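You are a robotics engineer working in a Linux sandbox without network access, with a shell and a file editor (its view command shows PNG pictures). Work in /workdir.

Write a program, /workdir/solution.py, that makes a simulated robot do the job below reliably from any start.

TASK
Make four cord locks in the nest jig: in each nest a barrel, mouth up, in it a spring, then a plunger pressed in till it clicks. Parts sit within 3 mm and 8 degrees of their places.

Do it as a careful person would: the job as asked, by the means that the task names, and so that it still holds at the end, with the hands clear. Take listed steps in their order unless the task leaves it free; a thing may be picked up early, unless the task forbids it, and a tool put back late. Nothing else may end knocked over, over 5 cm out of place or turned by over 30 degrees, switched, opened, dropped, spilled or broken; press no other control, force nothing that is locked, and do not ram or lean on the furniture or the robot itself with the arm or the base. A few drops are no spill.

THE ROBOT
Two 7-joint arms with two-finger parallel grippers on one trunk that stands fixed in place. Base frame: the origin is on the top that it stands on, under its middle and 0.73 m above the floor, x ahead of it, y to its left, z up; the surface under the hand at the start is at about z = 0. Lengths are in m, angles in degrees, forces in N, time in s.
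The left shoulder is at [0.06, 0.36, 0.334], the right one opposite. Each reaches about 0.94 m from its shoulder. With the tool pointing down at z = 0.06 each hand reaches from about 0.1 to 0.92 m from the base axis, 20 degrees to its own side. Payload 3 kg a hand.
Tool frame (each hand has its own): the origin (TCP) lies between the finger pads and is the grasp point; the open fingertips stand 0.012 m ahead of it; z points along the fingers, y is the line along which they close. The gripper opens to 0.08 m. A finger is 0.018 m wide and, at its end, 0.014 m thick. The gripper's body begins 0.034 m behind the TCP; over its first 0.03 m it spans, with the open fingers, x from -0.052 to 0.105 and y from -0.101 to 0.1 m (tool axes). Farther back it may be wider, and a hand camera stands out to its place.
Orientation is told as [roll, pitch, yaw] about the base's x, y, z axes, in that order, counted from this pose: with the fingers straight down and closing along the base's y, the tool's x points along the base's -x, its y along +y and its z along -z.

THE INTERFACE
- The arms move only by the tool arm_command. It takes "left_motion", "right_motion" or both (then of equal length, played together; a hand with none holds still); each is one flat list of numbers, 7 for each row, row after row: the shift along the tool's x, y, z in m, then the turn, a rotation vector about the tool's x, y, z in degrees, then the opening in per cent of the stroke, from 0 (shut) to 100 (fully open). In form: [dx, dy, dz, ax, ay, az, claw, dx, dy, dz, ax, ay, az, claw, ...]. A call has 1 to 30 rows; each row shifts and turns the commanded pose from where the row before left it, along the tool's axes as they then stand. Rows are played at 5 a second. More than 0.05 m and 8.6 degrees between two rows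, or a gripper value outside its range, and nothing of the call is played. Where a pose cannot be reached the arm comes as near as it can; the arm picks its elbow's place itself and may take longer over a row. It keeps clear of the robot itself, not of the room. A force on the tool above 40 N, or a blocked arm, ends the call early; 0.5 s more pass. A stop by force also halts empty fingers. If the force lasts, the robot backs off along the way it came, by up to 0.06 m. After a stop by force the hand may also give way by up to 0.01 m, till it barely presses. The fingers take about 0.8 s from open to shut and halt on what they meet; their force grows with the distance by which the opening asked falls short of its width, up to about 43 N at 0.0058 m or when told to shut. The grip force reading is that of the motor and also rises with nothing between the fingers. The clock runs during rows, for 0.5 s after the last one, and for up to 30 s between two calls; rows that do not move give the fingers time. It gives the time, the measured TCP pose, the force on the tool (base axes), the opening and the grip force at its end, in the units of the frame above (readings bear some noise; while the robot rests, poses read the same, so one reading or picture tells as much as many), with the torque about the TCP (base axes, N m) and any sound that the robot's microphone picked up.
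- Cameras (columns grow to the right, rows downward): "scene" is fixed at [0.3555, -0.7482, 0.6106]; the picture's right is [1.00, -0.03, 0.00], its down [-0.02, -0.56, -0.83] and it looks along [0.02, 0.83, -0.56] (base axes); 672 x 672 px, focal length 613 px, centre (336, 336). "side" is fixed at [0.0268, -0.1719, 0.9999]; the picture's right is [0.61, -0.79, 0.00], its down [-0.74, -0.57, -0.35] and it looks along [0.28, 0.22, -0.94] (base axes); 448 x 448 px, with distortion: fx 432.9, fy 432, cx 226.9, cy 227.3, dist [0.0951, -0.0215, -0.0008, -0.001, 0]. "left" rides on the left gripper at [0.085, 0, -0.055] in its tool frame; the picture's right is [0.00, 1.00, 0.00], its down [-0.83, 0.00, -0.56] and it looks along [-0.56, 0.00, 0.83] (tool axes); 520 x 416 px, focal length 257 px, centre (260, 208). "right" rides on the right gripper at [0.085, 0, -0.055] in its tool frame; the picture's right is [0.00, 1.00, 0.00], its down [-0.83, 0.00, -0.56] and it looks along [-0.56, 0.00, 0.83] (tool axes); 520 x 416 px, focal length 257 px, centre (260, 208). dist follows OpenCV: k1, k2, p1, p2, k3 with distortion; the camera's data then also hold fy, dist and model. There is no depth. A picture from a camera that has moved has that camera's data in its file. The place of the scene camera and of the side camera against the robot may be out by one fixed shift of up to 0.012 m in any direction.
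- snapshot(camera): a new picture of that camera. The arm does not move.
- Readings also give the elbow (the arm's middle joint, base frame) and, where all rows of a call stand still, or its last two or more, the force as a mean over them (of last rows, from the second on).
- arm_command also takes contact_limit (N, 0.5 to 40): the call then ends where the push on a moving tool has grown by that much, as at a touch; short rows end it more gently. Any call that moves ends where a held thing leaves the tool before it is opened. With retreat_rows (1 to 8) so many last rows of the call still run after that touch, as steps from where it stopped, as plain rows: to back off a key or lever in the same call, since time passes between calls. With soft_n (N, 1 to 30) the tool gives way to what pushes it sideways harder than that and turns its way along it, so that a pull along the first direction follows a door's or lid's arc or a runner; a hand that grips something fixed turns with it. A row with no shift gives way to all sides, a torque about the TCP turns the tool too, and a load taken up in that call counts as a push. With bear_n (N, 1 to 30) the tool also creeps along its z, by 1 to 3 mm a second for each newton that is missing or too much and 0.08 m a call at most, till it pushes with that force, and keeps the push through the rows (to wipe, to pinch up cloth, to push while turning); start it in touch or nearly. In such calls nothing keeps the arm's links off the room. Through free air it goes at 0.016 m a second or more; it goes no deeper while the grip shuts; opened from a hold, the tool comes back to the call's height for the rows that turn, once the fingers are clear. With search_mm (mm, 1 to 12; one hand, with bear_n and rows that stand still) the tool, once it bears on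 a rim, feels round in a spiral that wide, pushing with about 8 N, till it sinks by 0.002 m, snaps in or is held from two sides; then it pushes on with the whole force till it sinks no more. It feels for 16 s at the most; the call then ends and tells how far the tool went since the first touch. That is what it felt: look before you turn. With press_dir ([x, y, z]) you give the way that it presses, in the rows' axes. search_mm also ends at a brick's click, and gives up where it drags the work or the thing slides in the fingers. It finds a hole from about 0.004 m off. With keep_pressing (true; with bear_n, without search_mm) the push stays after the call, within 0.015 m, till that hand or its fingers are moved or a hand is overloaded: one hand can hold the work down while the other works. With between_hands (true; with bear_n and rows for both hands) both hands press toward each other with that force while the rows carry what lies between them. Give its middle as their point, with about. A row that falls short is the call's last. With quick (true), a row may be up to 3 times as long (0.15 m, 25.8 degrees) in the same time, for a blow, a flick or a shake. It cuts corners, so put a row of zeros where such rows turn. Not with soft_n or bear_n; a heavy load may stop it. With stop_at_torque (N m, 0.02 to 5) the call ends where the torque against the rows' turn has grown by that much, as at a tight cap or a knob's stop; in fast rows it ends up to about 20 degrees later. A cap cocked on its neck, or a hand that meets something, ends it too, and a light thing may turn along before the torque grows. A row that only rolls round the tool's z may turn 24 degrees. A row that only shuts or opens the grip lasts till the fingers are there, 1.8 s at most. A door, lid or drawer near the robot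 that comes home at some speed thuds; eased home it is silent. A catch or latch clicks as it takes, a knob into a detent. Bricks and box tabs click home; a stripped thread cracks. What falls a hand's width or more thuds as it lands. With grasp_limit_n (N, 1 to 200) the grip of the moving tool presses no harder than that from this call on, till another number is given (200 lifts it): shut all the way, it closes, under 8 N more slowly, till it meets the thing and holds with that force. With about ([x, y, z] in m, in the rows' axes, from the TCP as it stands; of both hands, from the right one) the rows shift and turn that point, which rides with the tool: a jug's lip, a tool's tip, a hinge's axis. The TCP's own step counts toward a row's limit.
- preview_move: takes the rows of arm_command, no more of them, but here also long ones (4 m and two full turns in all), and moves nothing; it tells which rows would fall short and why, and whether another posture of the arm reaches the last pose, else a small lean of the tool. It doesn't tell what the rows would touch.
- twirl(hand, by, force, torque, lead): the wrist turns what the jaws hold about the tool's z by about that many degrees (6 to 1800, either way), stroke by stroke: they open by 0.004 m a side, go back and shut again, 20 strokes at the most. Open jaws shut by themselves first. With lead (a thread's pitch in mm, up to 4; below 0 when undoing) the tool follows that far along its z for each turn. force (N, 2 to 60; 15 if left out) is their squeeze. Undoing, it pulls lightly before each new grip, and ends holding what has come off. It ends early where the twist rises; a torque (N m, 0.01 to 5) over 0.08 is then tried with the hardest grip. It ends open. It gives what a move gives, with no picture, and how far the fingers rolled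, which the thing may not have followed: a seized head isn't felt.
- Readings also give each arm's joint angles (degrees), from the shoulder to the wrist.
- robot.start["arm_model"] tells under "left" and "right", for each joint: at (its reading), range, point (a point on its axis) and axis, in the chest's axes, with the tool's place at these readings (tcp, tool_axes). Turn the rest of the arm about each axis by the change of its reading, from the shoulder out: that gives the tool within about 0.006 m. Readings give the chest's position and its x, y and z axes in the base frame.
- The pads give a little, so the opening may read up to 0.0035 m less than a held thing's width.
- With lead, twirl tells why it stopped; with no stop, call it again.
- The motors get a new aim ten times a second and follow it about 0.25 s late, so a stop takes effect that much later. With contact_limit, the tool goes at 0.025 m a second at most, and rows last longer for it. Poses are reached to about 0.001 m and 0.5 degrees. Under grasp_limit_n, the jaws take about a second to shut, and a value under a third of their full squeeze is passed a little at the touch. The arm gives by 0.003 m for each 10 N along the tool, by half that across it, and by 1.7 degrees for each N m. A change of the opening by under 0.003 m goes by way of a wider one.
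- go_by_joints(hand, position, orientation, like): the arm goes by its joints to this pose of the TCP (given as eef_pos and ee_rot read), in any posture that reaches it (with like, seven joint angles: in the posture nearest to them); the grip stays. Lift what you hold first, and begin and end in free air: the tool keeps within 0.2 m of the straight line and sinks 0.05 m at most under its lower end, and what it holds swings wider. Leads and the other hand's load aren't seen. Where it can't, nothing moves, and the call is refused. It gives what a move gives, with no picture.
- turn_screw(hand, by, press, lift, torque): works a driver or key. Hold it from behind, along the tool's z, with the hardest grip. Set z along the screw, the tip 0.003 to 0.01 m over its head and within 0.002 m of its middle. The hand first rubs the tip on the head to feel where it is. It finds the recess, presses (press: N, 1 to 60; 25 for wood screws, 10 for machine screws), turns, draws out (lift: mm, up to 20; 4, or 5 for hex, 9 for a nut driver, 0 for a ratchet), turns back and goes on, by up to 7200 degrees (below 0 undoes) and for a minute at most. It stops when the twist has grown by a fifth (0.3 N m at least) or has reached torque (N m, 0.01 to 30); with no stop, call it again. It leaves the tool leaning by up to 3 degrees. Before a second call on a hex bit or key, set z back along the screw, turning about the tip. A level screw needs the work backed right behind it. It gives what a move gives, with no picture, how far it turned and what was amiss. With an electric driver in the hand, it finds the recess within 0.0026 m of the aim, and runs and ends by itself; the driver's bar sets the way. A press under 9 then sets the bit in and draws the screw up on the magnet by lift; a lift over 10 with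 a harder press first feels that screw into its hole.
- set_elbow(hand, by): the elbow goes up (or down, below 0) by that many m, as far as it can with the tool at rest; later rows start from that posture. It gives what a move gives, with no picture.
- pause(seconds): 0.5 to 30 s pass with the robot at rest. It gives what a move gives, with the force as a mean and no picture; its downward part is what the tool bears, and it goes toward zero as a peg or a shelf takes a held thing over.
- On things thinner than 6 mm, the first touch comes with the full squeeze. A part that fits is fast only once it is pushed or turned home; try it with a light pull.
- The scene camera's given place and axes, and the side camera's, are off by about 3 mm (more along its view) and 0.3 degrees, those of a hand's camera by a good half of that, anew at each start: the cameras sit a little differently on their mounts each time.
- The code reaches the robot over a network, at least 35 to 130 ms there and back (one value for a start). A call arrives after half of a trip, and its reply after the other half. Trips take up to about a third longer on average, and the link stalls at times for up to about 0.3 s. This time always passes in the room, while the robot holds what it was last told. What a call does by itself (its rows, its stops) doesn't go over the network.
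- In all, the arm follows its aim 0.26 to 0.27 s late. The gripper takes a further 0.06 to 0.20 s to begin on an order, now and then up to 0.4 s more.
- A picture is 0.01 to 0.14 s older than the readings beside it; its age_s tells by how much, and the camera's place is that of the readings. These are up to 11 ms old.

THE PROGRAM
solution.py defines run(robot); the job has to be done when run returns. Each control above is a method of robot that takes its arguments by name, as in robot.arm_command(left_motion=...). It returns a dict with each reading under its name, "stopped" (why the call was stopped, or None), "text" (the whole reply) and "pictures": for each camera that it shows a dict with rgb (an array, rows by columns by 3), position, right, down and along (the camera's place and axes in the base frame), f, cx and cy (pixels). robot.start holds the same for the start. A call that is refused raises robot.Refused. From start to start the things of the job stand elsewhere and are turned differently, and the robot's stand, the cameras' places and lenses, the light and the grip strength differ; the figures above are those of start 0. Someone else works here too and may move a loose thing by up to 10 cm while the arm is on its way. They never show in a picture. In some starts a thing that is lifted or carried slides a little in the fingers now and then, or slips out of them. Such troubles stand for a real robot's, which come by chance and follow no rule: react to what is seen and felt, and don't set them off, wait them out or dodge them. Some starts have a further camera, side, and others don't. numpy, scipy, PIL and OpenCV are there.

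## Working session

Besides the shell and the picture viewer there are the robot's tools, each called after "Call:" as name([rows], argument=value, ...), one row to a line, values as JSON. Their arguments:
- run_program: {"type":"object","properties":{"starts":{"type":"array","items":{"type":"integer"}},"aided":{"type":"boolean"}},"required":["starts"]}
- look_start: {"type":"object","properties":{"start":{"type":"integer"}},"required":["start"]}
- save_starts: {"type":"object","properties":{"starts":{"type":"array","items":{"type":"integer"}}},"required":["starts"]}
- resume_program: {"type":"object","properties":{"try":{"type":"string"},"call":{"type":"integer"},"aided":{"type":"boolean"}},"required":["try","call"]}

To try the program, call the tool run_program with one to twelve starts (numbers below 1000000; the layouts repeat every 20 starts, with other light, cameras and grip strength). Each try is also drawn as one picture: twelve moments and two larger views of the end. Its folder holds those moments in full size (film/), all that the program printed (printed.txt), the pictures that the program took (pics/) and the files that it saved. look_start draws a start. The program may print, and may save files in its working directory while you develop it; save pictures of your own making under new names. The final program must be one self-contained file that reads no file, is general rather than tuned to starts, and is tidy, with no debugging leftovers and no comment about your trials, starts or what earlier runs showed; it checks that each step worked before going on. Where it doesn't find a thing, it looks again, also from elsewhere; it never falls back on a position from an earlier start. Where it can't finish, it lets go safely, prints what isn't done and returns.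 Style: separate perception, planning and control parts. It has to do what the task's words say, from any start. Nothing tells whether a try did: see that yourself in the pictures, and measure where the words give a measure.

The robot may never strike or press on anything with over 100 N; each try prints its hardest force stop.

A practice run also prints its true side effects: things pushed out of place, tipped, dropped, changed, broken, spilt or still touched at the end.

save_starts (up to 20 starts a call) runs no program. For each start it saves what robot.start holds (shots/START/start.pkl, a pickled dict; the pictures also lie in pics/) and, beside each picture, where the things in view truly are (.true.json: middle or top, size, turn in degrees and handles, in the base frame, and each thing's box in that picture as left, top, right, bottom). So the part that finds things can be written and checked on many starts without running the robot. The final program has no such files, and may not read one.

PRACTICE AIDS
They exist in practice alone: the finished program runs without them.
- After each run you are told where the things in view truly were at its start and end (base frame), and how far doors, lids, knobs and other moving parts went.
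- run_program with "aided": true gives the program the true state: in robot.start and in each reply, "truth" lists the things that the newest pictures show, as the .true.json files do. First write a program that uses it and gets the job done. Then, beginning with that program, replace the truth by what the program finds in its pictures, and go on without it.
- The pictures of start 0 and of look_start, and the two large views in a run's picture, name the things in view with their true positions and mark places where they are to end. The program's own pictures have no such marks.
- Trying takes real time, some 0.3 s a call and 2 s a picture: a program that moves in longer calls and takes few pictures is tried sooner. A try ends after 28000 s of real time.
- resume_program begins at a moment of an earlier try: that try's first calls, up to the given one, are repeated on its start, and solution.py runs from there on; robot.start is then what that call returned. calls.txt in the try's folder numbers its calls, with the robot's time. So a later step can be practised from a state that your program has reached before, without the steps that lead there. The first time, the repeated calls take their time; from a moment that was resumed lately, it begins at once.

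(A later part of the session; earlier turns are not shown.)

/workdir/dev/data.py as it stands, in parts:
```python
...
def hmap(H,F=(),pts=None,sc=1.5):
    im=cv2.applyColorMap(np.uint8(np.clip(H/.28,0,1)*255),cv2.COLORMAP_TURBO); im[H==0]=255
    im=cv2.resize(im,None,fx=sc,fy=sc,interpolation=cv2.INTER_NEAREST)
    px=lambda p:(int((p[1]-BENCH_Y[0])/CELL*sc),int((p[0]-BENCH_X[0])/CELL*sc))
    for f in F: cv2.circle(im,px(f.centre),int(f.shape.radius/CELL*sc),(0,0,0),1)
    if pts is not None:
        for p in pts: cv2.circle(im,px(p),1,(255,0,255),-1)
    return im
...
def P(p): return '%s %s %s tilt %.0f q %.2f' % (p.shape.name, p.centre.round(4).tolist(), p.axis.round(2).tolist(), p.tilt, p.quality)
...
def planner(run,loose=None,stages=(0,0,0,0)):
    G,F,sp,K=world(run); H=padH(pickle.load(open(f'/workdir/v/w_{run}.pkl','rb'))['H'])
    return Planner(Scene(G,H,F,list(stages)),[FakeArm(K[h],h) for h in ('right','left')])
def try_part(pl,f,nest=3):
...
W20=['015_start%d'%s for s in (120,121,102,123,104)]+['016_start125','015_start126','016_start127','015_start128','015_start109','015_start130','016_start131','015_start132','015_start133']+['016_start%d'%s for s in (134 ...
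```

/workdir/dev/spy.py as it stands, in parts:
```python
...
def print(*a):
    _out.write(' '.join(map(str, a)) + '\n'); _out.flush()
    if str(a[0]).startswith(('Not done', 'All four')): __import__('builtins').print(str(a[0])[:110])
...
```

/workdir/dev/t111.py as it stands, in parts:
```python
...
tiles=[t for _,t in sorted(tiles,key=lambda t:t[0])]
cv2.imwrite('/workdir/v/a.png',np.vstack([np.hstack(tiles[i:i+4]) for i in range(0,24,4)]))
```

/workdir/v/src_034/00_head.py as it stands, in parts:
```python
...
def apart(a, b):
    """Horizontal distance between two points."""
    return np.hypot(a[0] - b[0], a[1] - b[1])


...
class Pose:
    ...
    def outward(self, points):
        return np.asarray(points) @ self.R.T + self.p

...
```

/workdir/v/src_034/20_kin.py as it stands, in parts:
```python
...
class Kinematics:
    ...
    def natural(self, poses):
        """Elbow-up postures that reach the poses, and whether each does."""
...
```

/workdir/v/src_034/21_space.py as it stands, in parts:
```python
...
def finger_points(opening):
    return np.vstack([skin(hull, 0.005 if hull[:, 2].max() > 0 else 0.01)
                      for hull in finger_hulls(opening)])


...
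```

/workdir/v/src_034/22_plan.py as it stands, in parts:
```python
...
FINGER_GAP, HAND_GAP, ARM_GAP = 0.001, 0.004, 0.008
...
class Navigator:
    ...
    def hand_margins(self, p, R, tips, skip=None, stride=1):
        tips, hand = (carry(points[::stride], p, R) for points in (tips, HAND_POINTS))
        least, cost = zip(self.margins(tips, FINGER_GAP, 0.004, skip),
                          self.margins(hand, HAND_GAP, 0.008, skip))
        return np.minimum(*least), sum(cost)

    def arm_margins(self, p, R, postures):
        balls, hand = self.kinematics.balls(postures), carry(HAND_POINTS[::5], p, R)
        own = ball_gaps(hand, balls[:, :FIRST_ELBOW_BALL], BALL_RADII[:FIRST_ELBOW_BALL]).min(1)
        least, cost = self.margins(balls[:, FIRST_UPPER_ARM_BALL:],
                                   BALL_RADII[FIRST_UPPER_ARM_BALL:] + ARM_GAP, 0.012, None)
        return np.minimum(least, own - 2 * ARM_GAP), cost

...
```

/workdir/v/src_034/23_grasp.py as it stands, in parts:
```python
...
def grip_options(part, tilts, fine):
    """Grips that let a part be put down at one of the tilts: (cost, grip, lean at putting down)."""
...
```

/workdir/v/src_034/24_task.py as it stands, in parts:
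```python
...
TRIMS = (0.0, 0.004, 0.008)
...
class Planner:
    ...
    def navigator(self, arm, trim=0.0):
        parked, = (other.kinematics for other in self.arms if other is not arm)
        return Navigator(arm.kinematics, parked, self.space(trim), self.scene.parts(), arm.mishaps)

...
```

```bash
cd /workdir && cat src/24_task.py src/30_arm.py; cat dev/data.py dev/t102.py
```

```text
# ---- The order of work, and the choice of arm -----------------------------------------

TRIMS = (0.0, 0.004, 0.008)
STANDING_TILTS, LYING_TILTS = [0, 5, 9, 13], [96, 103, 110]


def handiest(options):
    """The cheapest pair of an arm and its plan; the arm that is out already is favoured."""
    return min(options, key=lambda option: option[1].cost + 0.6 * option[0].parked, default=None)


class Planner:
    """Decides what is done next and how. Its methods give None where they find no way."""

    def __init__(self, scene, arms):
        self.scene, self.arms = scene, arms
        self.space = cache(lambda trim: Space(scene.ground, scene.clutter, trim))

    def navigator(self, arm, trim=0.0):
        parked, = (other.kinematics for other in self.arms if other is not arm)
        return Navigator(arm.kinematics, parked, self.space(trim), self.scene.parts(), arm.mishaps)

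    def next_move(self, trouble_spots):
        """The part to handle next and its nest, which is None for a part that is in the way.

        Nests are cleared first, then given barrels, springs and plungers, each time the part that
        looks most like one. A part that keeps giving trouble waits till the rest is done.
        """
        def troubles(part):
            return sum(apart(part.centre, spot) < 0.015 for spot in trouble_spots)

        parts = sorted((part for part in self.scene.loose if part.shape in ASSEMBLY),
                       key=lambda part: -(part.quality + 0.2) * 0.85 ** troubles(part))
        moves = []
        for nest, stage in sorted(enumerate(self.scene.stages), key=lambda pair: pair[1]):
            strays = [(part, None) for part in parts
                      if stage == 0 and apart(part.centre, self.scene.nests[nest]) < 0.02]
            fits = [(part, nest) for part in parts if ASSEMBLY.index(part.shape) == stage]
            moves += (strays or fits)[:1]
        return min(moves, key=lambda move: (troubles(move[0]) > 2, move[1] is not None),
                   default=None)

    def leg(self, arm, start, end):
        routes = (self.navigator(arm, trim).route(start, end, arm.width) for trim in TRIMS)
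        return next(filter(None, routes), None)

    def route(self, arm, end):
        """The stances of a way to an end: direct, or else back along the trail and by the park."""
        if direct := self.leg(arm, arm.stance, end):
            return direct
        park, back = park_stance(arm.kinematics), arm.trail[::-1]
        if onward := self.leg(arm, park, end):
            for count, stance in enumerate(back):
                if home := self.leg(arm, stance, park):
                    return back[1:count + 1] + home + onward
        return None

    def viewpoints(self, arms, spot, count, slant, taken, distances):
        """The arm that sees a spot best, with its viewpoints."""
        eyes = [view.eye.p for view in taken]
        options = {arm: self.navigator(arm).viewpoints(
            spot, arm.posture, count, slant, eyes, distances) for arm in arms}
        best = min(arms, key=lambda arm: sum(r.cost - 20 for r in options[arm]) + arm.parked)
        return best, options[best]

    def with_headings(self, goal, part):
        """Finds the headings along which a hand can lean enough over a goal to stand a part up."""
        poses = [Pose.leaning(goal.spot + 0.017 * UP, yaw, 50) for yaw in range(0, 360, 15)]
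        return replace(goal, headings=frozenset(
            round(reach.pose.roll_pitch_yaw()[2]) % 360
            for arm in self.arms for reach in self.navigator(arm).reaches(poses, 0.035, part)))

    def transfer(self, part, nest):
        """An arm and its plan to bring a part into a nest, or else a step nearer to that.

        A part that doesn't stand upright is turned and put on the bench first; so is one that can
        only be taken in a way in which it can't be fitted. With no nest, the bench is the aim.
        """
        bench = bench_goals(self.space(0.0), self.scene.parts(but=part), part.centre, 3)
        bench = [self.with_headings(goal, part) if part.tilt else goal for goal in bench]
        if nest is not None and part.tilt == 0:
            aim = [nest_goal(self.scene, nest, part.shape)], [0]
        else:
            aim = bench, STANDING_TILTS if part.tilt < 115 else LYING_TILTS
        for trim, (goals, tilts) in itertools.product(TRIMS, (aim, (bench, [part.tilt]))):
            options = [(arm, plan) for arm in self.arms if (plan := plan_transfer(
                self.navigator(arm, trim), arm.posture, part, goals, tilts, fine=trim > 0))]
            if options:
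                return handiest(options)
        return None

    def way_to_bench(self, arm):
        """A reach and a goal at which an arm can put its load down, if possible one swing away."""
        lean, opening = arm.aim.roll_pitch_yaw()[1], arm.width + JAW_PLAY
        navigator, options = self.navigator(arm), []
        for rank, goal in enumerate(bench_goals(self.space(0.0), self.scene.parts(), arm.aim.p, 9)):
            poses, _ = put_poses(arm.load, lean, goal, opening)
            options += [(reach.cost + 0.3 * (rank + joint_travel(arm.posture, reach.hover.posture)),
                         reach, goal) for reach in navigator.reaches(poses, opening)]
        ways = [option[1:] for option in sorted(options, key=lambda option: option[0])[:30]]
        direct = (way for way in ways if navigator.can_swing(arm.stance, way[0].hover, arm.width))
        return next(itertools.chain(direct, ways), None)

    def fingertip_press(self, nest):
        """An arm and its reach to just over a plunger's cap, with shut fingers."""
        spot = seated(PLUNGER, self.scene.nests[nest]).at(PLUNGER.height + FINGER_TIP + 0.005)
        poses = [Pose.leaning(spot, yaw, 0) for yaw in range(0, 360, 15)]
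        return handiest([(arm, reach) for arm in self.arms
                         for reach in self.navigator(arm).reaches(poses, 0.0)])


# ======================================================================================
# Control
# ======================================================================================

class Setback(Exception):
    """A step did not work out; it is tried again in another way."""


class Surprise(Setback):
    """Things are not as they were last seen; the job goes on after a new survey."""


class Refusal(Setback):
    """A move could not be begun; the arm stands as it stood."""


class Slip(Surprise):
    """A part fell out of the fingers."""


class Arm:
    """One arm with its gripper and camera: sends the commands and keeps the readings.

    aim is the commanded pose, trail lists the stances taken in free air, and load is the part
    held, in the tool's frame.
    """

    def __init__(self, robot, side):
        self.robot, self.side = robot, side
        chest = Pose(np.array(robot.start["chest position"]), np.array(robot.start["chest axes"]).T)
        self.kinematics = Kinematics(robot.start["arm_model"][side], chest)
        self.camera = Camera()
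        self.trail, self.mishaps = [], Mishaps()
        self.load, self.parked, self.heard_click = None, False, False
        self._read(robot.start)
        self._stay()
        self.opening = min(self.width, STROKE)

    @property
    def pose(self):
        return self.reading.shifted(self.camera.error[0])

    @property
    def stance(self):
        return self.trail[-1]

    def _read(self, reply):
        side = self.side
        self.reading = Pose.from_reading(reply[f"{side}_eef_pos"], reply[f"{side}_ee_rot"])
        self.posture = np.radians(reply[f"{side}_joint angles"])
        self.width = reply[f"{side}_gripper_width"]
        self.heard_click |= bool(re.search(r"^heard.*(snap|click)", reply["text"], re.MULTILINE))

    def _stay(self):
        self.aim = self.pose
        self.trail.append(Stance(self.pose, self.posture))

    def _send(self, control, **arguments):
        try:
            reply = control(**arguments)
        except self.robot.Refused as refusal:
            raise Refusal(f"a move was refused ({refusal})") from None
        self._read(reply)
        return reply

    def _play(self, rows, **options):
        motion = [float(x) for row in rows for x in (*row, 100 * self.opening / STROKE)]
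        return self._send(self.robot.arm_command, **{f"{self.side}_motion": motion}, **options)

    def _check(self, reply, touched=False):
        load, stop = self.load, reply["stopped"] or ""
        if load and (self.width < 1.1 * load.shape.radius or "left the tool" in stop):
            self.let_go()
            raise Slip(f"the {load.shape.name} slipped out of the fingers")
        if stop and not touched:
            raise Surprise(f"a move ended early ({stop})")
        if "out of reach" in reply["text"]:
            raise Setback("a pose was out of reach")

    @contextmanager
    def attempt(self, pose):
        """Lays the blame for a setback on a pose, so that the next plan avoids it."""
        try:
            yield
        except Setback as setback:
            if not isinstance(setback, Slip):
                self.mishaps.poses.append(pose)
            raise

    def swing(self, stance):
        """Goes to a stance by the joints."""
        swing = self.stance.posture, stance.posture
        try:
            reply = self._send(self.robot.go_by_joints, hand=self.side,
                               position=(stance.pose.p - self.camera.error[0]).tolist(),
                               orientation=stance.pose.roll_pitch_yaw().tolist(),
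                               like=np.degrees(stance.posture).tolist())
        except Refusal:
            self.mishaps.swings.append(swing)
            raise
        self.parked = False
        if reply["stopped"]:
            self.mishaps.swings.append(swing)
            self._stay()
        else:
            self.aim = stance.pose
            self.trail.append(stance)
        self._check(reply)

    def slide(self, pose, step=0.02, touch=None):
        """Goes to a pose in a straight line; tells whether a touch of that force ended the move."""
        start, shift = self.aim, pose.p - self.aim.p
        turn = Rotation.from_matrix(start.R.T @ pose.R).as_rotvec()
        count = max(np.linalg.norm(shift) / step, np.degrees(np.linalg.norm(turn)) / 8)
        count = int(np.clip(np.ceil(count), 1, 30))
        axes = [start.R @ Rotation.from_rotvec(turn * i / count).as_matrix() for i in range(count)]
        rows = [[*(shift @ R / count), *np.degrees(turn / count)] for R in axes]
        reply = self._play(rows, **({"contact_limit": touch} if touch else {}))
        if touched := "as much as was asked" in (reply["stopped"] or ""):
            done = (self.pose.p - start.p) @ shift / max(shift @ shift, 1e-12)
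            self.aim = Pose(start.p + np.clip(done, 0, 1) * shift, pose.R)
        else:
            self.aim = self.pose if reply["stopped"] or "out of reach" in reply["text"] else pose
        self._check(reply, touched)
        return touched

    def settle(self, pose, tolerance):
        """Nudges the tool until it reads the given position."""
        for _ in range(6):
            miss = pose.p - self.pose.p
            if np.linalg.norm(miss) > 0.008:
                raise Setback("the hand did not get where it should")
            if np.linalg.norm(miss) < tolerance:
                break
            self.slide(self.aim.shifted(0.75 * miss))

    def retreat(self):
        """Slides back into free air."""
        if np.linalg.norm(self.stance.pose.p - self.aim.p) > 0.001:
            self.slide(self.stance.pose, 0.012)

    def grip(self, opening, squeeze=None):
        self.opening = min(opening, STROKE)
        self._play([np.zeros(6)], **({"grasp_limit_n": squeeze} if squeeze else {}))

    def let_go(self):
        self.load = None
        self.grip(self.width + JAW_PLAY)

    def look(self, ground=None):
        picture = self.robot.snapshot(camera=self.side)["pictures"][self.side]
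        return View(picture, self.camera, self.reading, self.width, ground)
import pickle,glob,sys,time,json
sys.path.insert(0,'/workdir/dev'); from mont import mont
exec(''.join(open(f).read() for f in sorted(glob.glob('/workdir/src/*.py'))))
np.set_printoptions(suppress=True,precision=4,linewidth=200)
def shots(run):
    out=[]
    with open(f'/workdir/runs/{run}/shots.pkl','rb') as f:
        while True:
            try: s=pickle.load(f)
            except EOFError: break
            s['pic']['rgb']=cv2.imdecode(s['pic']['rgb'],1); h=s['side']
            s['tool']=Pose.from_reading(s['last'][h+'_eef_pos'],s['last'][h+'_ee_rot']); s['width']=s['last'][h+'_gripper_width']
            out.append(s)
    return out
SURV=['006_start2']+['007_start%d'%s for s in (5,12,13,14,17,18,19)]
def truthJ(run): return np.array([float(x) for x in [l for l in open(f'/workdir/runs/{run}/out.txt') if l.startswith('J ')][0][3:-2].split()])
def things(S):
    T={}
    for s in S:
        for t in s['truth'] or []:
            n=t['name'].replace(' coils','')
            T.setdefault((n,*t['centre'][:2]),t)
    return T
def survey(run):
    S=shots(run); cams={h:Camera() for h in ('left','right')}
    V=[View(s['pic'],cams[s['side']],s['tool'],s['width']) for s in S]
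    sv=V[2:8]+V[17:23]; learn_bench_colour(sv)
    J=truthJ(run); jig,m=calibrate([V[o+i] for i in (1,2,3,6) for o in (8,23)],Jig(J[0],J[1],0))
    V=[View(s['pic'],cams[s['side']],s['tool'],s['width']) for s in S]
    return S,V,jig
def crop(im,v,c,half=0.025,size=150):
    p=v.project(np.array(c,float)); k=2*half/size/(v.eye.inward(c)[2]/v.focal)
    M=np.float32([[k,0,p[0]-k*size/2],[0,k,p[1]-k*size/2]])
    return cv2.warpAffine(im,M,(size,size),flags=cv2.INTER_CUBIC|cv2.WARP_INVERSE_MAP)
def gam(rgb,g=.6): return (255*(rgb[...,::-1]/255.)**g).astype(np.uint8)
def heat(a,lo,hi): return cv2.cvtColor(np.clip((np.nan_to_num(a)-lo)/(hi-lo)*255,0,255).astype(np.uint8),cv2.COLOR_GRAY2BGR)
def true_parts(T):
    out=[]
    for t in T:
        n=t['name']; c=np.array(t['centre'],float)
        if 'ball barrel' in n: out.append((BARREL,c,t))
        elif 'big plunger' in n: out.append((PLUNGER,c,t))
        elif n=='short steel spring': out.append((SPRING,c+[0,0,.0036],t))
        elif n=='short steel spring coils': out.append((SPRING,c-[0,0,.0035],t))
        elif 'black thumb nut' in n: out.append((THUMB_NUT,c,t))
    res=[]
    for o in out:
        if not any(o[0] is r[0] and np.linalg.norm(o[1]-r[1])<.009 for r in res): res.append(o)
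    return res
def overlay(v,c,parts,half=.022,size=250,im=None,cols=((0,255,0),(0,0,255),(255,0,0),(0,255,255))):
    p=v.project(np.array(c,float)); k=2*half/size/(v.eye.inward(c)[2]/v.focal)
    out=gam(crop(v.picture["rgb"],v,c,half,size)).copy() if im is None else im
    for j,part in enumerate(parts):
        for h in part.hulls:
            q=((v.project(h)-p)/k+size/2)*16
            cv2.polylines(out,[cv2.convexHull(q.round().astype(np.int32))],True,cols[j%len(cols)],1,cv2.LINE_AA,4)
    return out
SURV2=['008_start%d'%s for s in (100,102,104,105,109,111,113,114,117,118)]
def survey2(run):
    S=shots(run); cams={h:Camera() for h in ('left','right')}
    V=[View(s['pic'],cams[s['side']],s['tool'],s['width']) for s in S]
    for c in cams.values(): learn_bench_colour(c,V[:18])
    J=truthJ(run); jig,m=calibrate(V[18:26],Jig(J[0],J[1],0))
    G=Ground(jig,find_flats(V[:18]))
    V=[View(s['pic'],cams[s['side']],s['tool'],s['width'],G) for s in S]
    return S,V,G
SH={s.name:s for s in (BARREL,SPRING,PLUNGER,THUMB_NUT)}
def padH(H): return np.pad(H,((0,0),(40,60)),'edge') if H.shape[1]==600 else H
def world(run):
    d=pickle.load(open(f'/workdir/v/w_{run}.pkl','rb')); G=Ground(Jig(*d['jig']),d['flats'])
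    F=[Part(SH[n],c,a) for n,c,a in d['F']]
    st=pickle.load(open(f'/workdir/runs/{run}/start.pkl','rb'))
    chest=Pose(np.array(st['chest position']),np.array(st['chest axes']).T)
    K={h:Kinematics(st['arm_model'][h],chest) for h in ('left','right')}
    return G,F,Space(G,padH(d['H'])),K
import ast,re
def episodes(run):
    """parse a job run: returns shots, views, list of dict(shape, held, shots, jig, ground, locks)"""
    S=shots(run); V=[None]*len(S); eps=[]; cur=None; cams={h:Camera() for h in ('left','right')}; G=None; locks=[0]*4
    for l in open(f'/workdir/runs/{run}/out.txt'):
        if l.startswith('JIG'):
            j,c,f=ast.literal_eval(l[4:]); cams={h:Camera(np.array(e),np.array(b),g) for h,(e,b,g) in zip(('right','left'),c)}
            G=Ground(Jig(*j[:3]),{k:np.array(v) for k,v in f.items()})
        elif m:=re.match(r'   \. \d+ shot (\d+)',l):
            k=int(m[1])
            if k>=len(S): break
            s=S[k]; V[k]=View(s['pic'],cams[s['side']],s['tool'],s['width'],G); s['G']=G; s['locks']=list(locks)
            if cur is not None:
                if cur['released']: cur['after']=k; cur=None
                else: cur['shots'].append(k)
        elif l.startswith('HELD'):
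            n=l.split()[1]; a=re.findall(r'\[[^\]]*\]',l)
            cur=dict(held=Part(SH[n],np.array(ast.literal_eval(a[0])),np.array(ast.literal_eval(a[1]))),shots=[],released=False,G=G,after=None); eps.append(cur)
        elif l.startswith('RELEASE') and cur: cur['released']=True
        elif l.startswith('SETBACK') or 'slipped out' in l: cur=None
        elif l.startswith('LOCKS'): locks=ast.literal_eval(l[6:])
    return S,V,eps
R12=[r.split('/')[-1] for r in sorted(glob.glob('/workdir/runs/012_*'))]
def world2(run,k):
    d=pickle.load(open(f'/workdir/runs/{run}/world{k}.pkl','rb')); G=Ground(Jig(*d['jig']),d['flats'])
    F=[Part(SH[n],c,a,1,1) for n,c,a in d['F']]
    st=pickle.load(open(f'/workdir/runs/{run}/start.pkl','rb'))
    chest=Pose(np.array(st['chest position']),np.array(st['chest axes']).T)
    K={h:Kinematics(st['arm_model'][h],chest) for h in ('left','right')}
    return G,F,padH(d['H']),K
def hmap(H,F=(),pts=None,sc=1.5):
    im=cv2.applyColorMap(np.uint8(np.clip(H/.28,0,1)*255),cv2.COLORMAP_TURBO); im[H==0]=255
    im=cv2.resize(im,None,fx=sc,fy=sc,interpolation=cv2.INTER_NEAREST)
    px=lambda p:(int((p[1]-BENCH_Y[0])/CELL*sc),int((p[0]-BENCH_X[0])/CELL*sc))
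    for f in F: cv2.circle(im,px(f.centre),int(f.shape.radius/CELL*sc),(0,0,0),1)
    if pts is not None:
        for p in pts: cv2.circle(im,px(p),1,(255,0,255),-1)
    return im
def surveys(run):
    """list of (views of the survey, ground, stages) with calibrated cameras"""
    S=shots(run); out=[]; ks=[]; 
    lines=open(f'/workdir/runs/{run}/out.txt').read().split('\n')
    for i,l in enumerate(lines):
        if m:=re.match(r'   \. \d+ shot (\d+)',l):
            k=int(m[1])
            if k>=len(S): break
            if S[k]['side']=='right' and np.linalg.norm(S[k]['tool'].p-[.54,-.44,.34])<.004: ks=[]
            ks.append(k)
        elif l.startswith('JIG'):
            j,c,f=ast.literal_eval(l[4:]); cams={h:Camera(np.array(e),np.array(b),g) for h,(e,b,g) in zip(('right','left'),c)}
            G=Ground(Jig(*j[:3]),{k:np.array(v) for k,v in f.items()})
            st=ast.literal_eval(next((x for x in lines[i:i+40] if x.startswith('LOCKS')),'LOCKS [0,0,0,0]')[6:])
            out.append(([View(S[k]['pic'],cams[S[k]['side']],S[k]['tool'],S[k]['width'],G) for k in ks],G,st,[S[k] for k in ks]))
    return out
R13=[r.split('/')[-1] for r in sorted(glob.glob('/workdir/runs/013_*'))]
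def P(p): return '%s %s %s tilt %.0f q %.2f' % (p.shape.name, p.centre.round(4).tolist(), p.axis.round(2).tolist(), p.tilt, p.quality)
def nestviews(part=0,of=1):
    for f in sorted(glob.glob('/workdir/v/nest_*.pkl'))[part::of]:
        for o in pickle.load(open(f,'rb')):
            v=View({**o['pic'],'rgb':cv2.imdecode(o['pic']['rgb'],1)},Camera(*o['cam']),Pose(*o['tool']),o['w'])
            for n,st in o['nests']: yield f[16:-4],o['k'],v,n,st,o['held'] and Part(SH[o['held'][0]],*o['held'][1:])
class FakeArm:
    def __init__(s,k,side):
        s.kinematics=k; s.side=side; s.trail=[park_stance(k)]; s.mishaps=Mishaps(); s.width=.03; s.parked=True
    stance=property(lambda s:s.trail[-1]); posture=property(lambda s:s.trail[-1].posture)
def planner(run,loose=None,stages=(0,0,0,0)):
    G,F,sp,K=world(run); H=padH(pickle.load(open(f'/workdir/v/w_{run}.pkl','rb'))['H'])
    return Planner(Scene(G,H,F,list(stages)),[FakeArm(K[h],h) for h in ('right','left')])
def try_part(pl,f,nest=3):
    t=time.time()
    for a in pl.arms: del a.trail[1:]
    a,vp=pl.viewpoints(pl.arms,f.centre,2,34,(),VIEW_DISTANCES); rv=vp and pl.route(a,vp[0].hover)
    r=pl.transfer(f,nest)
    if not r: return 99,'%s %s %.0f NONE v%d %.0fs'%(f.shape.name[0],f.centre[:2].round(3),f.tilt,len(vp),time.time()-t)
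    a,T=r; r1=pl.route(a,T.pick.hover); a.trail+=r1 or [T.pick.hover]; r2=pl.route(a,T.put.hover)
    bad=not(r1 and r2 and rv and len(vp)==2)
    return T.cost+50*bad+10*(T.goal.nest is None and not f.tilt),'%s %s %.0f %s c%.1f l%d/%d x%.0f h%.2f nest %s r%s,%s v%d,%s %.0fs'%(f.shape.name[0],f.centre[:2].round(3),f.tilt,a.side[0],T.cost,T.grip.lean,round(T.put.pose.roll_pitch_yaw()[1]),T.grip.pad_x*1e3,T.pick.hover.pose.p[2],T.goal.nest,r1 and len(r1),r2 and len(r2),len(vp),rv and len(rv),time.time()-t)
W13=R13+['012_start100','012_start103','012_start106','012_start107','012_start108']
R15=[r.split('/')[-1] for r in sorted(glob.glob('/workdir/runs/015_*'))]
def idcases(pat='*'):
    for f in sorted(glob.glob(f'/workdir/v/id_{pat}.pkl')):
        for o in pickle.load(open(f,'rb')):
            G=Ground(Jig(*o['jig']),o['flats']); o['G']=G
            o['V']=[View({**p,'rgb':cv2.imdecode(p['rgb'],1)},Camera(*c),Pose(*t),w,G) for p,c,t,w in o['views']]
            o['part']=Part(SH[o['name']],o['c'],unit(o['ax'])); yield o
def sv(name):
    o=pickle.load(open(f'/workdir/v/sv_{name}.pk','rb')); G=Ground(Jig(*o['jig']),o['flats'])
    V=[View({**p,'rgb':cv2.imdecode(p['rgb'],1)},Camera(*c),Pose(*t),w,G) for p,c,t,w in o['views']]
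    return V,G,o['st'],sum(o['truth'],[])
W20=['015_start%d'%s for s in (120,121,102,123,104)]+['016_start125','015_start126','016_start127','015_start128','015_start109','015_start130','016_start131','015_start132','015_start133']+['016_start%d'%s for s in (134,115,116,137,138,119)]
exec(open('/workdir/dev/data.py').read())
G,F,H,K=world2('031_start412',2)
F=[f for f in F if min(apart(f.centre,n) for n in G.jig.nests())>.02]
N=G.jig.nests()
cases=[(PLUNGER,.0161,70,42),(PLUNGER,.016,77,37),(PLUNGER,.0171,92,150),(PLUNGER,.0175,180,0),(PLUNGER,.0165,180,0),(PLUNGER,.018,135,90),(PLUNGER,.0175,0,0),(PLUNGER,.017,40,90),
 (SPRING,.015,0,0),(SPRING,.016,0,0),(SPRING,.016,35,90),(SPRING,.016,60,0),(SPRING,.013,90,0),(BARREL,.0195,180,0),(BARREL,.0207,90,0)]
for sh,z,t,h in cases:
    ax=UP if t==0 else -UP if t==180 else direction(t,h)
    p=Part(sh,np.r_[N[1][:2]+[.001,0],z],ax,1,1)
    pl=Planner(Scene(G,H,F+[p],[1,0,1,1]),[FakeArm(K[h],h) for h in ('right','left')])
    t0=time.time(); r=pl.transfer(p,None)
    print(sh.name,z,t,h,r and (r[0].side,r[1].grip.pinch.sense,r[1].grip.lean,r[1].grip.pad_x,round(r[1].grip.lift,4),'tip',round(r[1].pick.pose.outward(finger_points(.02))[:,2].min(),4),round(r[1].cost,1)),round(time.time()-t0,1))
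```

```bash
cd /workdir && cat src/31_job.py; cat runs/034_start511/printed.txt | head -40; ls runs/034_start511 runs/034_start511/film; wc -l runs/034_start511/calls.txt
```

```text
SQUEEZES = {BARREL: 20, SPRING: 9, PLUNGER: 30}
HARMLESS_SAG = {BARREL: 0.004, SPRING: 0.0026, PLUNGER: 0.0021}
PRESSES = (8, 18)
MOST_SURVEYS, MOST_VAIN_SURVEYS, MOST_STEPS = 12, 4, 60
SEARCH_SPOTS = [*box_corners((0.18, 0.4), (-0.33, -0.11, 0.11, 0.33), (0.0,)),
                *box_corners((0.06,), (-0.16, 0.16), (0.0,))]


class Job:
    """Carries the job out, one arm at a time, and checks each step."""

    def __init__(self, robot):
        self.arms = [Arm(robot, side) for side in ("right", "left")]
        self.scene = self.planner = self.way_back = None
        self.stages = [0] * len(NEST_OFFSETS)
        self.survey_views, self.trouble_spots = [], []
        self.surveys = self.vain_surveys = self.regrips = 0
        self.needs_survey = True

    # ---- Moving and looking ----

    def travel(self, arm, stance):
        """Brings an arm to a stance, with the other one parked; a refused route is planned anew."""
        for other in self.arms:
            if other is not arm:
                self.park(other)
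        with arm.attempt(stance.pose):
            for _ in range(3):
                route = self.planner.route(arm, stance) if self.planner else [stance]
                if not route:
                    break
                with suppress(Refusal):
                    for stop in route:
                        arm.swing(stop)
                    return
            raise Refusal("there is no clear way")

    def park(self, arm):
        if not arm.parked:
            self.travel(arm, park_stance(arm.kinematics))
            arm.parked = True

    def look(self, arm):
        return arm.look(self.scene.ground)

    def look_at(self, spot, count, slant, arms=None, taken=(), distances=VIEW_DISTANCES):
        """Views of a spot from different sides; a viewpoint that can't be reached is replaced."""
        views = []
        for _ in range(3):
            arm, reaches = self.planner.viewpoints(
                arms or self.arms, spot, count - len(views), slant, [*taken, *views], distances)
            with suppress(Refusal):
                for reach in reaches:
                    self.travel(arm, reach.hover)
                    views.append(self.look(arm))
                break
        return views

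    def adopt(self, ground, views, loose):
        """Makes these findings the ones to plan with."""
        self.survey_views = [view.knowing(ground) for view in views]
        self.scene = Scene(ground, None, loose, self.stages)
        self.scene.clutter = map_clutter(views, self.scene.parts())
        self.planner = Planner(self.scene, self.arms)

    def overview(self):
        views = []
        for arm in self.arms:
            self.park(arm)
        for arm in self.arms:
            arm.grip(0.04)
            for stance in survey_stances(arm.kinematics):
                with suppress(Refusal):
                    arm.swing(stance)
                    views.append(arm.look())
            arm.swing(park_stance(arm.kinematics))
            arm.parked = True
            learn_bench_colour(arm.camera, views)
        return views

    def survey(self):
        """Finds the jig, what is in it, the loose parts and the clutter."""
        self.surveys += 1
        views = self.overview()
        jig = find_jig(views)
        if jig is None:
            raise Surprise("the jig was not found")
        ground = Ground(jig, find_flats(views))
        self.adopt(ground, [view.knowing(ground) for view in views], [])
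        middle = jig.nests().mean(0)
        close = [view for arm in self.arms[::-1] for view in self.look_at(middle, 4, 14, [arm])]
        jig, misfit = calibrate(close, jig) if close else (jig, np.inf)
        if misfit > 0.4:
            raise Surprise("the jig does not look as it should from near")
        ground = Ground(jig, find_flats(views))
        views = [view.knowing(ground) for view in views + close]
        self.take_stock(views[-len(close):], ground)
        bench = Scene(ground, self.scene.clutter, [], self.stages)
        self.adopt(ground, views, find_parts(views, bench))
        self.vain_surveys += 1
        if self.vain_surveys > 1:
            self.adopt(ground, views, find_parts(views + self.search(), bench))
        self.needs_survey = False

    def search(self):
        """Further views of the bench, at another slant each time."""
        slant = (34, 14, 54)[self.vain_surveys % 3]
        return [view for spot in sorted(SEARCH_SPOTS, key=lambda spot: spot[1])
                for view in self.look_at(spot, 2, slant, distances=VIEW_DISTANCES[1:])]

    def take_stock(self, views, ground):
        """Brings the nests' stages in line with what the views show."""
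        for index, nest in enumerate(ground.jig.nests()):
            count, stage = count_by_vote(views, nest), self.stages[index]
            differs = count not in (None, min(stage, UNPRESSED))
            if differs and (stage or barrel_is_upright(views, nest, ground)):
                self.stages[index] = count

    def examine(self, guess):
        """Looks at a part from near; gives its place and attitude, and the views."""
        views = self.look_at(guess.centre, 2, 34) or self.no_way(f"look at the {guess.shape.name}")
        part = identify(views, guess, self.scene)
        if part.tilt or part.shape is not guess.shape or not part.convincing:
            views += self.look_at(part.centre, 2, 54, taken=views)
            far = views_of(guess.centre, self.survey_views, 3) if len(views) == 1 else []
            part = identify(views + far, guess, self.scene)
        if not part.convincing:
            raise Surprise(f"the {guess.shape.name} is not where it was seen")
        self.scene.loose[self.scene.loose.index(guess)] = part
        return part, views

    def confirm(self, arm, nest, stage):
        """Checks that a nest shows the parts of a stage, if need be from further sides."""
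        spot, count = self.scene.nests[nest], min(stage, UNPRESSED)
        if (count_in_nest(self.look(arm), spot) != count
                and count_by_vote(self.look_at(spot + 0.01 * UP, 3, 14), spot) != count):
            raise Surprise(f"the {ASSEMBLY[count - 1].name} does not sit in its place")
        self.stages[nest] = stage
        self.vain_surveys = self.regrips = 0
        self.forget_mishaps()

    def forget_mishaps(self):
        for arm in self.arms:
            arm.mishaps = Mishaps()

    def no_way(self, deed):
        self.forget_mishaps()
        raise Surprise(f"no way was found to {deed}")

    # ---- Handling parts ----

    def pinpoint(self, arm, part, views):
        """Looks at a part once more, with the camera of the hand that is about to take it."""
        view = self.look(arm)
        seen = relocate([view], part, self.scene)
        if seen.quality < -0.4 or (seen.convincing and apart(seen.centre, part.centre) > 0.004):
            raise Surprise(f"the {part.shape.name} is no longer where it was")
        own = [other for other in views if other.camera is arm.camera]
        return relocate([view, *own] if seen.convincing else own or views, part, self.scene)

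    def pick_up(self, arm, plan, part, views):
        pinch = plan.grip.pinch
        arm.grip(pinch.opening)
        self.travel(arm, plan.pick.hover)
        with arm.attempt(plan.pick.pose):
            seen = self.pinpoint(arm, part, views)
            pose = plan.pick.pose.shifted((seen.centre - part.centre) * [1, 1, 0])
            if arm.slide(pose.shifted(0.001 * unit(arm.aim.p - pose.p)), 0.01, touch=5):
                raise Surprise("the hand touched something on its way")
            arm.settle(pose, 0.001)
            arm.grip(0.0, SQUEEZES[part.shape])
            if not pinch.narrowest < arm.width < pinch.widest:
                arm.grip(pinch.opening)
                raise Surprise(f"the fingers did not close on the {part.shape.name}")
        load = seen.seen_from(arm.pose)
        arm.load = replace(load, centre=load.centre * [1, 0, 1])
        self.way_back = plan.pick, goal_under(seen)
        self.scene.loose.remove(part)
        arm.retreat()

    def line_up(self, arm, reach, goal):
        """Brings the load from the hover to just over a goal; gives the way that is left."""
        load = arm.load.carried_by(reach.pose)
        rise = max(goal.rim - load.points[:, 2].min(), 0) + 0.005
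        over = reach.pose.shifted(np.r_[(goal.spot - load.centre)[:2], rise])
        with arm.attempt(reach.pose):
            arm.slide(over.shifted(0.001 * UP), 0.012)
            arm.settle(over, 0.0008)
        return rise

    def put_on_bench(self, arm, reach, goal):
        self.travel(arm, reach.hover)
        rise = self.line_up(arm, reach, goal)
        if arm.slide(arm.aim.shifted(-(rise + 0.0005) * UP), 0.001, touch=3):
            arm.slide(arm.aim.shifted(0.0008 * UP))
        self.scene.loose.append(arm.load.carried_by(arm.pose))
        arm.let_go()
        arm.retreat()

    def approach_nest(self, arm, reach, goal):
        """Lines the load up over its nest and checks both; gives the way left and the sag."""
        self.travel(arm, reach.hover)
        views = [self.look(arm)]
        count = count_in_nest(views[0], self.scene.nests[goal.nest], arm.load)
        if count not in (None, self.stages[goal.nest]) and not self.regrips:
            self.regrips += 1
            raise Surprise("the nest does not look as it was left")
        rise = self.line_up(arm, reach, goal)
        slid = sag(views + [self.look(arm)], arm.load)
        if abs(slid) > HARMLESS_SAG[arm.load.shape] and self.regrips < 2:
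            self.regrips += 1
            raise Setback(f"the {arm.load.shape.name} has slid in the fingers")
        return rise, slid

    def fit(self, arm, reach, goal):
        """Puts the load into its nest, and presses it home if it is a plunger."""
        shape = arm.load.shape
        rise, slid = self.approach_nest(arm, reach, goal)
        arm.heard_click = False
        touched = arm.slide(arm.aim.shifted(-rise * UP), touch=3)
        short = arm.pose.p[2] - reach.pose.p[2] - max(slid, 0)
        if touched and not arm.heard_click and short > 0.003:
            arm.mishaps.poses.append(reach.pose)
            raise Surprise(f"the {shape.name} did not go in")
        if shape is PLUNGER:
            self.press(arm, 0.006)
        arm.let_go()
        arm.retreat()
        clicked = shape is PLUNGER and arm.heard_click
        self.confirm(arm, goal.nest, FINISHED if clicked else self.stages[goal.nest] + 1)

    def press(self, arm, depth):
        """Presses down, first lightly and then harder, until a click is heard."""
        for force in PRESSES:
            if not arm.heard_click:
                arm.slide(arm.aim.shifted(-depth * UP), 0.002, touch=force)

    def press_with_fingertips(self, nest):
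        arm, reach = self.planner.fingertip_press(nest) or self.no_way("press the plunger")
        arm.grip(0.0, SQUEEZES[PLUNGER])
        self.travel(arm, reach.hover)
        arm.heard_click = False
        arm.slide(reach.pose, 0.01, touch=3)
        self.press(arm, 0.012)
        if not arm.heard_click:
            raise Surprise("the plunger did not click")
        arm.retreat()
        self.confirm(arm, nest, FINISHED)

    def handle(self, guess, nest):
        """Brings a part into a nest, or one step nearer to it."""
        self.trouble_spots.append(guess.centre)
        part, views = self.examine(guess)
        if part.shape is guess.shape:
            arm, plan = (self.planner.transfer(part, nest)
                         or self.no_way(f"take the {part.shape.name}"))
            self.pick_up(arm, plan, part, views)
            put = self.put_on_bench if plan.goal.nest is None else self.fit
            put(arm, plan.put, plan.goal)
        self.trouble_spots.pop()

    # ---- The job as a whole ----

    def step(self):
        """Does the next thing; False if none is left."""
        if move := self.planner.next_move(self.trouble_spots):
            self.handle(*move)
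        elif UNPRESSED in self.stages:
            self.press_with_fingertips(self.stages.index(UNPRESSED))
        elif min(self.stages) < FINISHED and self.vain_surveys < MOST_VAIN_SURVEYS:
            raise Surprise(f"a {ASSEMBLY[min(self.stages)].name} is missing")
        else:
            return self.final_look()
        return True

    def final_look(self):
        """Tells whether the nests turn out to need more work."""
        before = list(self.stages)
        self.take_stock(self.look_at(self.scene.nests.mean(0), 3, 14), self.scene.ground)
        return self.stages != before

    @contextmanager
    def noting_setbacks(self):
        """Reports a setback instead of passing it on; a surprise calls for a new survey."""
        try:
            yield
        except Setback as setback:
            print(f"Setback: {setback}.")
            self.needs_survey |= isinstance(setback, Surprise)

    def free_hand(self, arm):
        """Gets a hand out into free air, and anything that it holds safely down."""
        for attempt in range(4):
            with self.noting_setbacks():
                arm.retreat()
                if arm.load:
                    way = self.planner.way_to_bench(arm) if attempt < 3 else None
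                    self.put_on_bench(arm, *(way or self.way_back))
                return
        with self.noting_setbacks():
            if arm.load:
                arm.slide(arm.aim.shifted(-arm.aim.p[2] * UP), 0.003, touch=3)
            arm.let_go()
            arm.retreat()

    def work(self):
        for _ in range(MOST_STEPS):
            if self.needs_survey and self.surveys == MOST_SURVEYS:
                return
            with self.noting_setbacks():
                if self.needs_survey:
                    self.survey()
                if not self.step():
                    return
            for arm in self.arms:
                self.free_hand(arm)

    def run(self):
        for arm in self.arms:
            with suppress(Setback):
                arm.slide(arm.aim.shifted(max(0, 0.33 - arm.aim.p[2]) * UP))
                arm.slide(park_stance(arm.kinematics).pose, step=0.045)
            with suppress(Setback):
                arm.swing(park_stance(arm.kinematics))
            arm.parked = True
        self.work()
        for arm in self.arms:
            with suppress(Setback):
                self.park(arm)
        lacks = ("no barrel", "no spring", "no plunger", "a plunger that has not clicked")
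        undone = [f"nest {nest + 1} has {lacks[stage]}" for nest, stage in enumerate(self.stages)
                  if stage < FINISHED]
        print("Not done: " + "; ".join(undone) + "." if undone else "All four cord locks are made.")


def run(robot):
    Job(robot).run()
Setback: the fingers did not close on the plunger.
Setback: no way was found to take the plunger.
Setback: no way was found to take the plunger.
Setback: no way was found to take the plunger.
Setback: no way was found to take the plunger.
Setback: no way was found to take the plunger.
Setback: no way was found to take the plunger.
Setback: no way was found to look at the plunger.
Setback: no way was found to take the plunger.
Setback: no way was found to take the plunger.
Setback: no way was found to take the plunger.
Setback: no way was found to take the plunger.
Not done: nest 4 has no plunger.
runs/034_start511:
calls.txt
film
film.png
pics
printed.txt
solution.py

runs/034_start511/film:
00_0s.png
01_55s.png
02_153s.png
03_246s.png
04_380s.png
05_593s.png
06_913s.png
07_1143s.png
08_1427s.png
09_1773s.png
10_2429s.png
11_2789s.png
1601 runs/034_start511/calls.txt
```

```bash
cd /workdir && cat > dev/t104.py <<'E'
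exec(open('/workdir/dev/data.py').read())
pl=planner(W20[11])
print([P(f) for f in pl.scene.loose])
f=min(pl.scene.loose,key=lambda f:apart(f.centre,[.157,-.24]))
p=replace(f,centre=np.array([.113,-.268,f.centre[2]]))
pl.scene.loose[pl.scene.loose.index(f)]=p
cv2.imwrite('/workdir/v/a.png',hmap(pl.scene.clutter,pl.scene.loose))
print(try_part(pl,p))
for trim in TRIMS:
  for arm in pl.arms:
    nav=pl.navigator(arm,trim)
    res=[]
    for c,g,pl_ in grip_options(p,[0],True):
        poses=g.poses(p); tips=finger_points(g.pinch.opening)
        if poses[0].outward(tips)[:,2].min()<FINGER_GAP: continue
        pp=np.array([x.p for x in poses]);R=np.array([x.R for x in poses])
        least,_=nav.hand_margins(pp,R,tips,p,3)
        k=least>-0.01
        if k.any():
            q,ok=nav.kinematics.natural([x for x,kk in zip(poses,k) if kk])
            al,_=nav.arm_margins(pp[k],R[k],q)
            for y,l,o,a in zip(np.array(g.pinch.yaws)[k],least[k],ok,al): res.append((round(min(l,a),4),bool(o),g.lean,g.pad_x,g.lift,int(y),round(l,4),round(a,4)))
    res.sort(reverse=True)
    print(trim,arm.side,len(res)); print(' ik ',[r for r in res if r[1]][:4]); print(' hand',sorted(res,key=lambda r:-r[6])[:4])
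E
time python dev/t104.py
```

```text
['thumb nut [0.2702, -0.3395, 0.0075] [0.0, 0.0, 1.0] tilt 0 q 0.00', 'thumb nut [0.3155, -0.3944, 0.0075] [0.0, 0.0, 1.0] tilt 0 q 0.00', 'barrel [0.2135, 0.007, 0.0115] [0.0, 0.0, 1.0] tilt 0 q 0.00', 'barrel [0.2389, -0.059, 0.0115] [0.0, 0.0, 1.0] tilt 0 q 0.00', 'barrel [0.1486, -0.0623, 0.0115] [0.0, 0.0, 1.0] tilt 0 q 0.00', 'barrel [0.2352, 0.2176, 0.0155] [0.0, 0.0, 1.0] tilt 0 q 0.00', 'plunger [0.3953, -0.0154, 0.0095] [0.0, 0.0, 1.0] tilt 0 q 0.00', 'plunger [0.398, 0.0858, 0.0095] [0.0, 0.0, 1.0] tilt 0 q 0.00', 'plunger [0.1975, -0.206, 0.0095] [0.0, 0.0, 1.0] tilt 0 q 0.00', 'plunger [0.1566, -0.239, 0.0095] [0.0, 0.0, 1.0] tilt 0 q 0.00', 'spring [0.228, -0.1545, 0.007] [0.0, 0.0, 1.0] tilt 0 q 0.00', 'spring [0.3621, -0.0823, 0.007] [0.0, 0.0, 1.0] tilt 0 q 0.00', 'spring [0.29, 0.1368, 0.007] [0.0, 0.0, 1.0] tilt 0 q 0.00', 'spring [0.3538, -0.2771, 0.007] [0.0, 0.0, 1.0] tilt 0 q 0.00']
(99, 'p [ 0.113 -0.268] 0 NONE v2 24s')
0.0 right 20736
 ik  [(np.float64(-0.0034), True, 54, 0.0055, 0.002, 60, np.float64(-0.0034), np.float64(0.0328)), (np.float64(-0.0037), True, 54, 0.0055, 0.002, 65, np.float64(-0.0037), np.float64(0.0332)), (np.float64(-0.0037), True, 54, 0.0055, 0.002, 55, np.float64(-0.0037), np.float64(0.0318)), (np.float64(-0.004), True, 54, 0.0055, 0.002, 355, np.float64(-0.004), np.float64(0.0232))]
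 hand [(np.float64(-0.0034), True, 54, 0.0055, 0.002, 60, np.float64(-0.0034), np.float64(0.0328)), (np.float64(-0.0037), True, 54, 0.0055, 0.002, 65, np.float64(-0.0037), np.float64(0.0332)), (np.float64(-0.0037), True, 54, 0.0055, 0.002, 55, np.float64(-0.0037), np.float64(0.0318)), (np.float64(-0.004), True, 54, 0.0055, 0.002, 355, np.float64(-0.004), np.float64(0.0232))]
0.0 left 5773
 ik  [(np.float64(-0.0034), True, 54, 0.0055, 0.002, 60, np.float64(-0.0034), np.float64(0.0309)), (np.float64(-0.0037), True, 54, 0.0055, 0.002, 55, np.float64(-0.0037), np.float64(0.0378)), (np.float64(-0.004), True, 54, 0.0055, 0.002, 355, np.float64(-0.004), np.float64(0.0078)), (np.float64(-0.004), True, 54, 0.0055, 0.002, 350, np.float64(-0.004), np.float64(0.0023))]
 hand [(np.float64(-0.0034), True, 54, 0.0055, 0.002, 60, np.float64(-0.0034), np.float64(0.0309)), (np.float64(-0.0037), True, 54, 0.0055, 0.002, 55, np.float64(-0.0037), np.float64(0.0378)), (np.float64(-0.0172), False, 54, 0.0055, 0.002, 65, np.float64(-0.0037), np.float64(-0.0172)), (np.float64(-0.004), True, 54, 0.0055, 0.002, 355, np.float64(-0.004), np.float64(0.0078))]
0.004 right 20736
 ik  [(np.float64(-0.0028), True, 54, 0.003, 0.002, 60, np.float64(-0.0028), np.float64(0.0309)), (np.float64(-0.003), True, 54, 0.003, 0, 60, np.float64(-0.003), np.float64(0.0314)), (np.float64(-0.0031), True, 54, 0.0055, 0.002, 70, np.float64(-0.0031), np.float64(0.0322)), (np.float64(-0.0031), True, 54, 0.0055, 0.002, 65, np.float64(-0.0031), np.float64(0.0332))]
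 hand [(np.float64(-0.0028), True, 54, 0.003, 0.002, 60, np.float64(-0.0028), np.float64(0.0309)), (np.float64(-0.003), True, 54, 0.003, 0, 60, np.float64(-0.003), np.float64(0.0314)), (np.float64(-0.0031), True, 54, 0.0055, 0.002, 70, np.float64(-0.0031), np.float64(0.0322)), (np.float64(-0.0031), True, 54, 0.0055, 0.002, 65, np.float64(-0.0031), np.float64(0.0332))]
0.004 left 7307
 ik  [(np.float64(-0.0028), True, 54, 0.003, 0.002, 60, np.float64(-0.0028), np.float64(0.0307)), (np.float64(-0.003), True, 54, 0.003, 0, 60, np.float64(-0.003), np.float64(0.0302)), (np.float64(-0.0031), True, 54, 0.0055, 0.002, 60, np.float64(-0.0031), np.float64(0.0309)), (np.float64(-0.0031), True, 54, 0.0055, 0.002, 55, np.float64(-0.0031), np.float64(0.0378))]
 hand [(np.float64(-0.0028), True, 54, 0.003, 0.002, 60, np.float64(-0.0028), np.float64(0.0307)), (np.float64(-0.003), True, 54, 0.003, 0, 60, np.float64(-0.003), np.float64(0.0302)), (np.float64(-0.0031), True, 54, 0.0055, 0.002, 60, np.float64(-0.0031), np.float64(0.0309)), (np.float64(-0.0031), True, 54, 0.0055, 0.002, 55, np.float64(-0.0031), np.float64(0.0378))]
0.008 right 20736
 ik  [(np.float64(-0.001), True, 54, 0.003, 0.002, 60, np.float64(-0.001), np.float64(0.0309)), (np.float64(-0.0012), True, 54, 0.003, 0.002, 65, np.float64(-0.0012), np.float64(0.0314)), (np.float64(-0.0012), True, 54, 0.003, 0.002, 55, np.float64(-0.0012), np.float64(0.0299)), (np.float64(-0.0022), True, 54, 0.003, 0.002, 70, np.float64(-0.0022), np.float64(0.0304))]
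 hand [(np.float64(-0.001), True, 54, 0.003, 0.002, 60, np.float64(-0.001), np.float64(0.0309)), (np.float64(-0.0012), True, 54, 0.003, 0.002, 65, np.float64(-0.0012), np.float64(0.0314)), (np.float64(-0.0012), True, 54, 0.003, 0.002, 55, np.float64(-0.0012), np.float64(0.0299)), (np.float64(-0.0022), True, 54, 0.003, 0.002, 70, np.float64(-0.0022), np.float64(0.0304))]
0.008 left 9140
 ik  [(np.float64(-0.001), True, 54, 0.003, 0.002, 60, np.float64(-0.001), np.float64(0.0307)), (np.float64(-0.0012), True, 54, 0.003, 0.002, 55, np.float64(-0.0012), np.float64(0.0372)), (np.float64(-0.0022), True, 54, 0.003, 0.002, 50, np.float64(-0.0022), np.float64(0.0384)), (np.float64(-0.0026), True, 54, 0.0, 0.002, 60, np.float64(-0.0026), np.float64(0.0306))]
 hand [(np.float64(-0.001), True, 54, 0.003, 0.002, 60, np.float64(-0.001), np.float64(0.0307)), (np.float64(-0.0012), True, 54, 0.003, 0.002, 55, np.float64(-0.0012), np.float64(0.0372)), (np.float64(-0.018), False, 54, 0.003, 0.002, 65, np.float64(-0.0012), np.float64(-0.018)), (np.float64(-0.0022), True, 54, 0.003, 0.002, 50, np.float64(-0.0022), np.float64(0.0384))]
real	1m53.238s
user	3m20.506s
sys	0m0.167s
```

View /workdir/runs/034_start511/film/11_2789s.png

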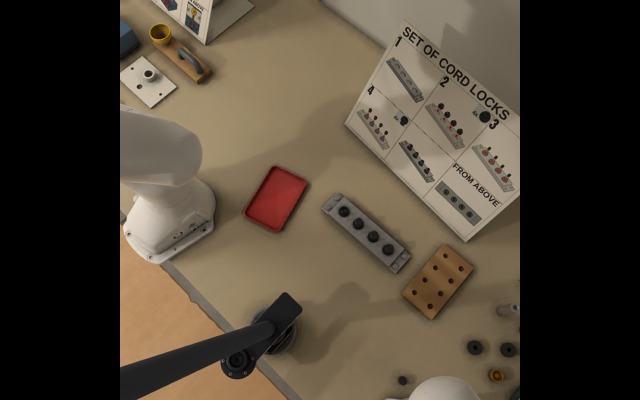

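```bash
cd /workdir && grep -l preview dev/*.py | head; ls runs | awk -F_ '{print $1}' | uniq -c | head -40; grep -rl "preview" runs/*/calls.txt | head
```

```text
dev/exp3.py
dev/exp4.py
      1 002
      1 003
      1 004
      1 005
      1 006
      7 007
     10 008
      2 009
      2 010
      1 011
     10 012
      8 013
      1 014
     12 015
     12 016
      6 017
      8 018
      7 019
     12 020
     12 021
     12 022
     12 023
     12 024
     12 025
      1 026
      1 027
      1 028
      2 029
      6 030
      6 031
      6 032
      6 033
     12 034
runs/003_start0/calls.txt
runs/011_start103/calls.txt
runs/014_start107/calls.txt
```

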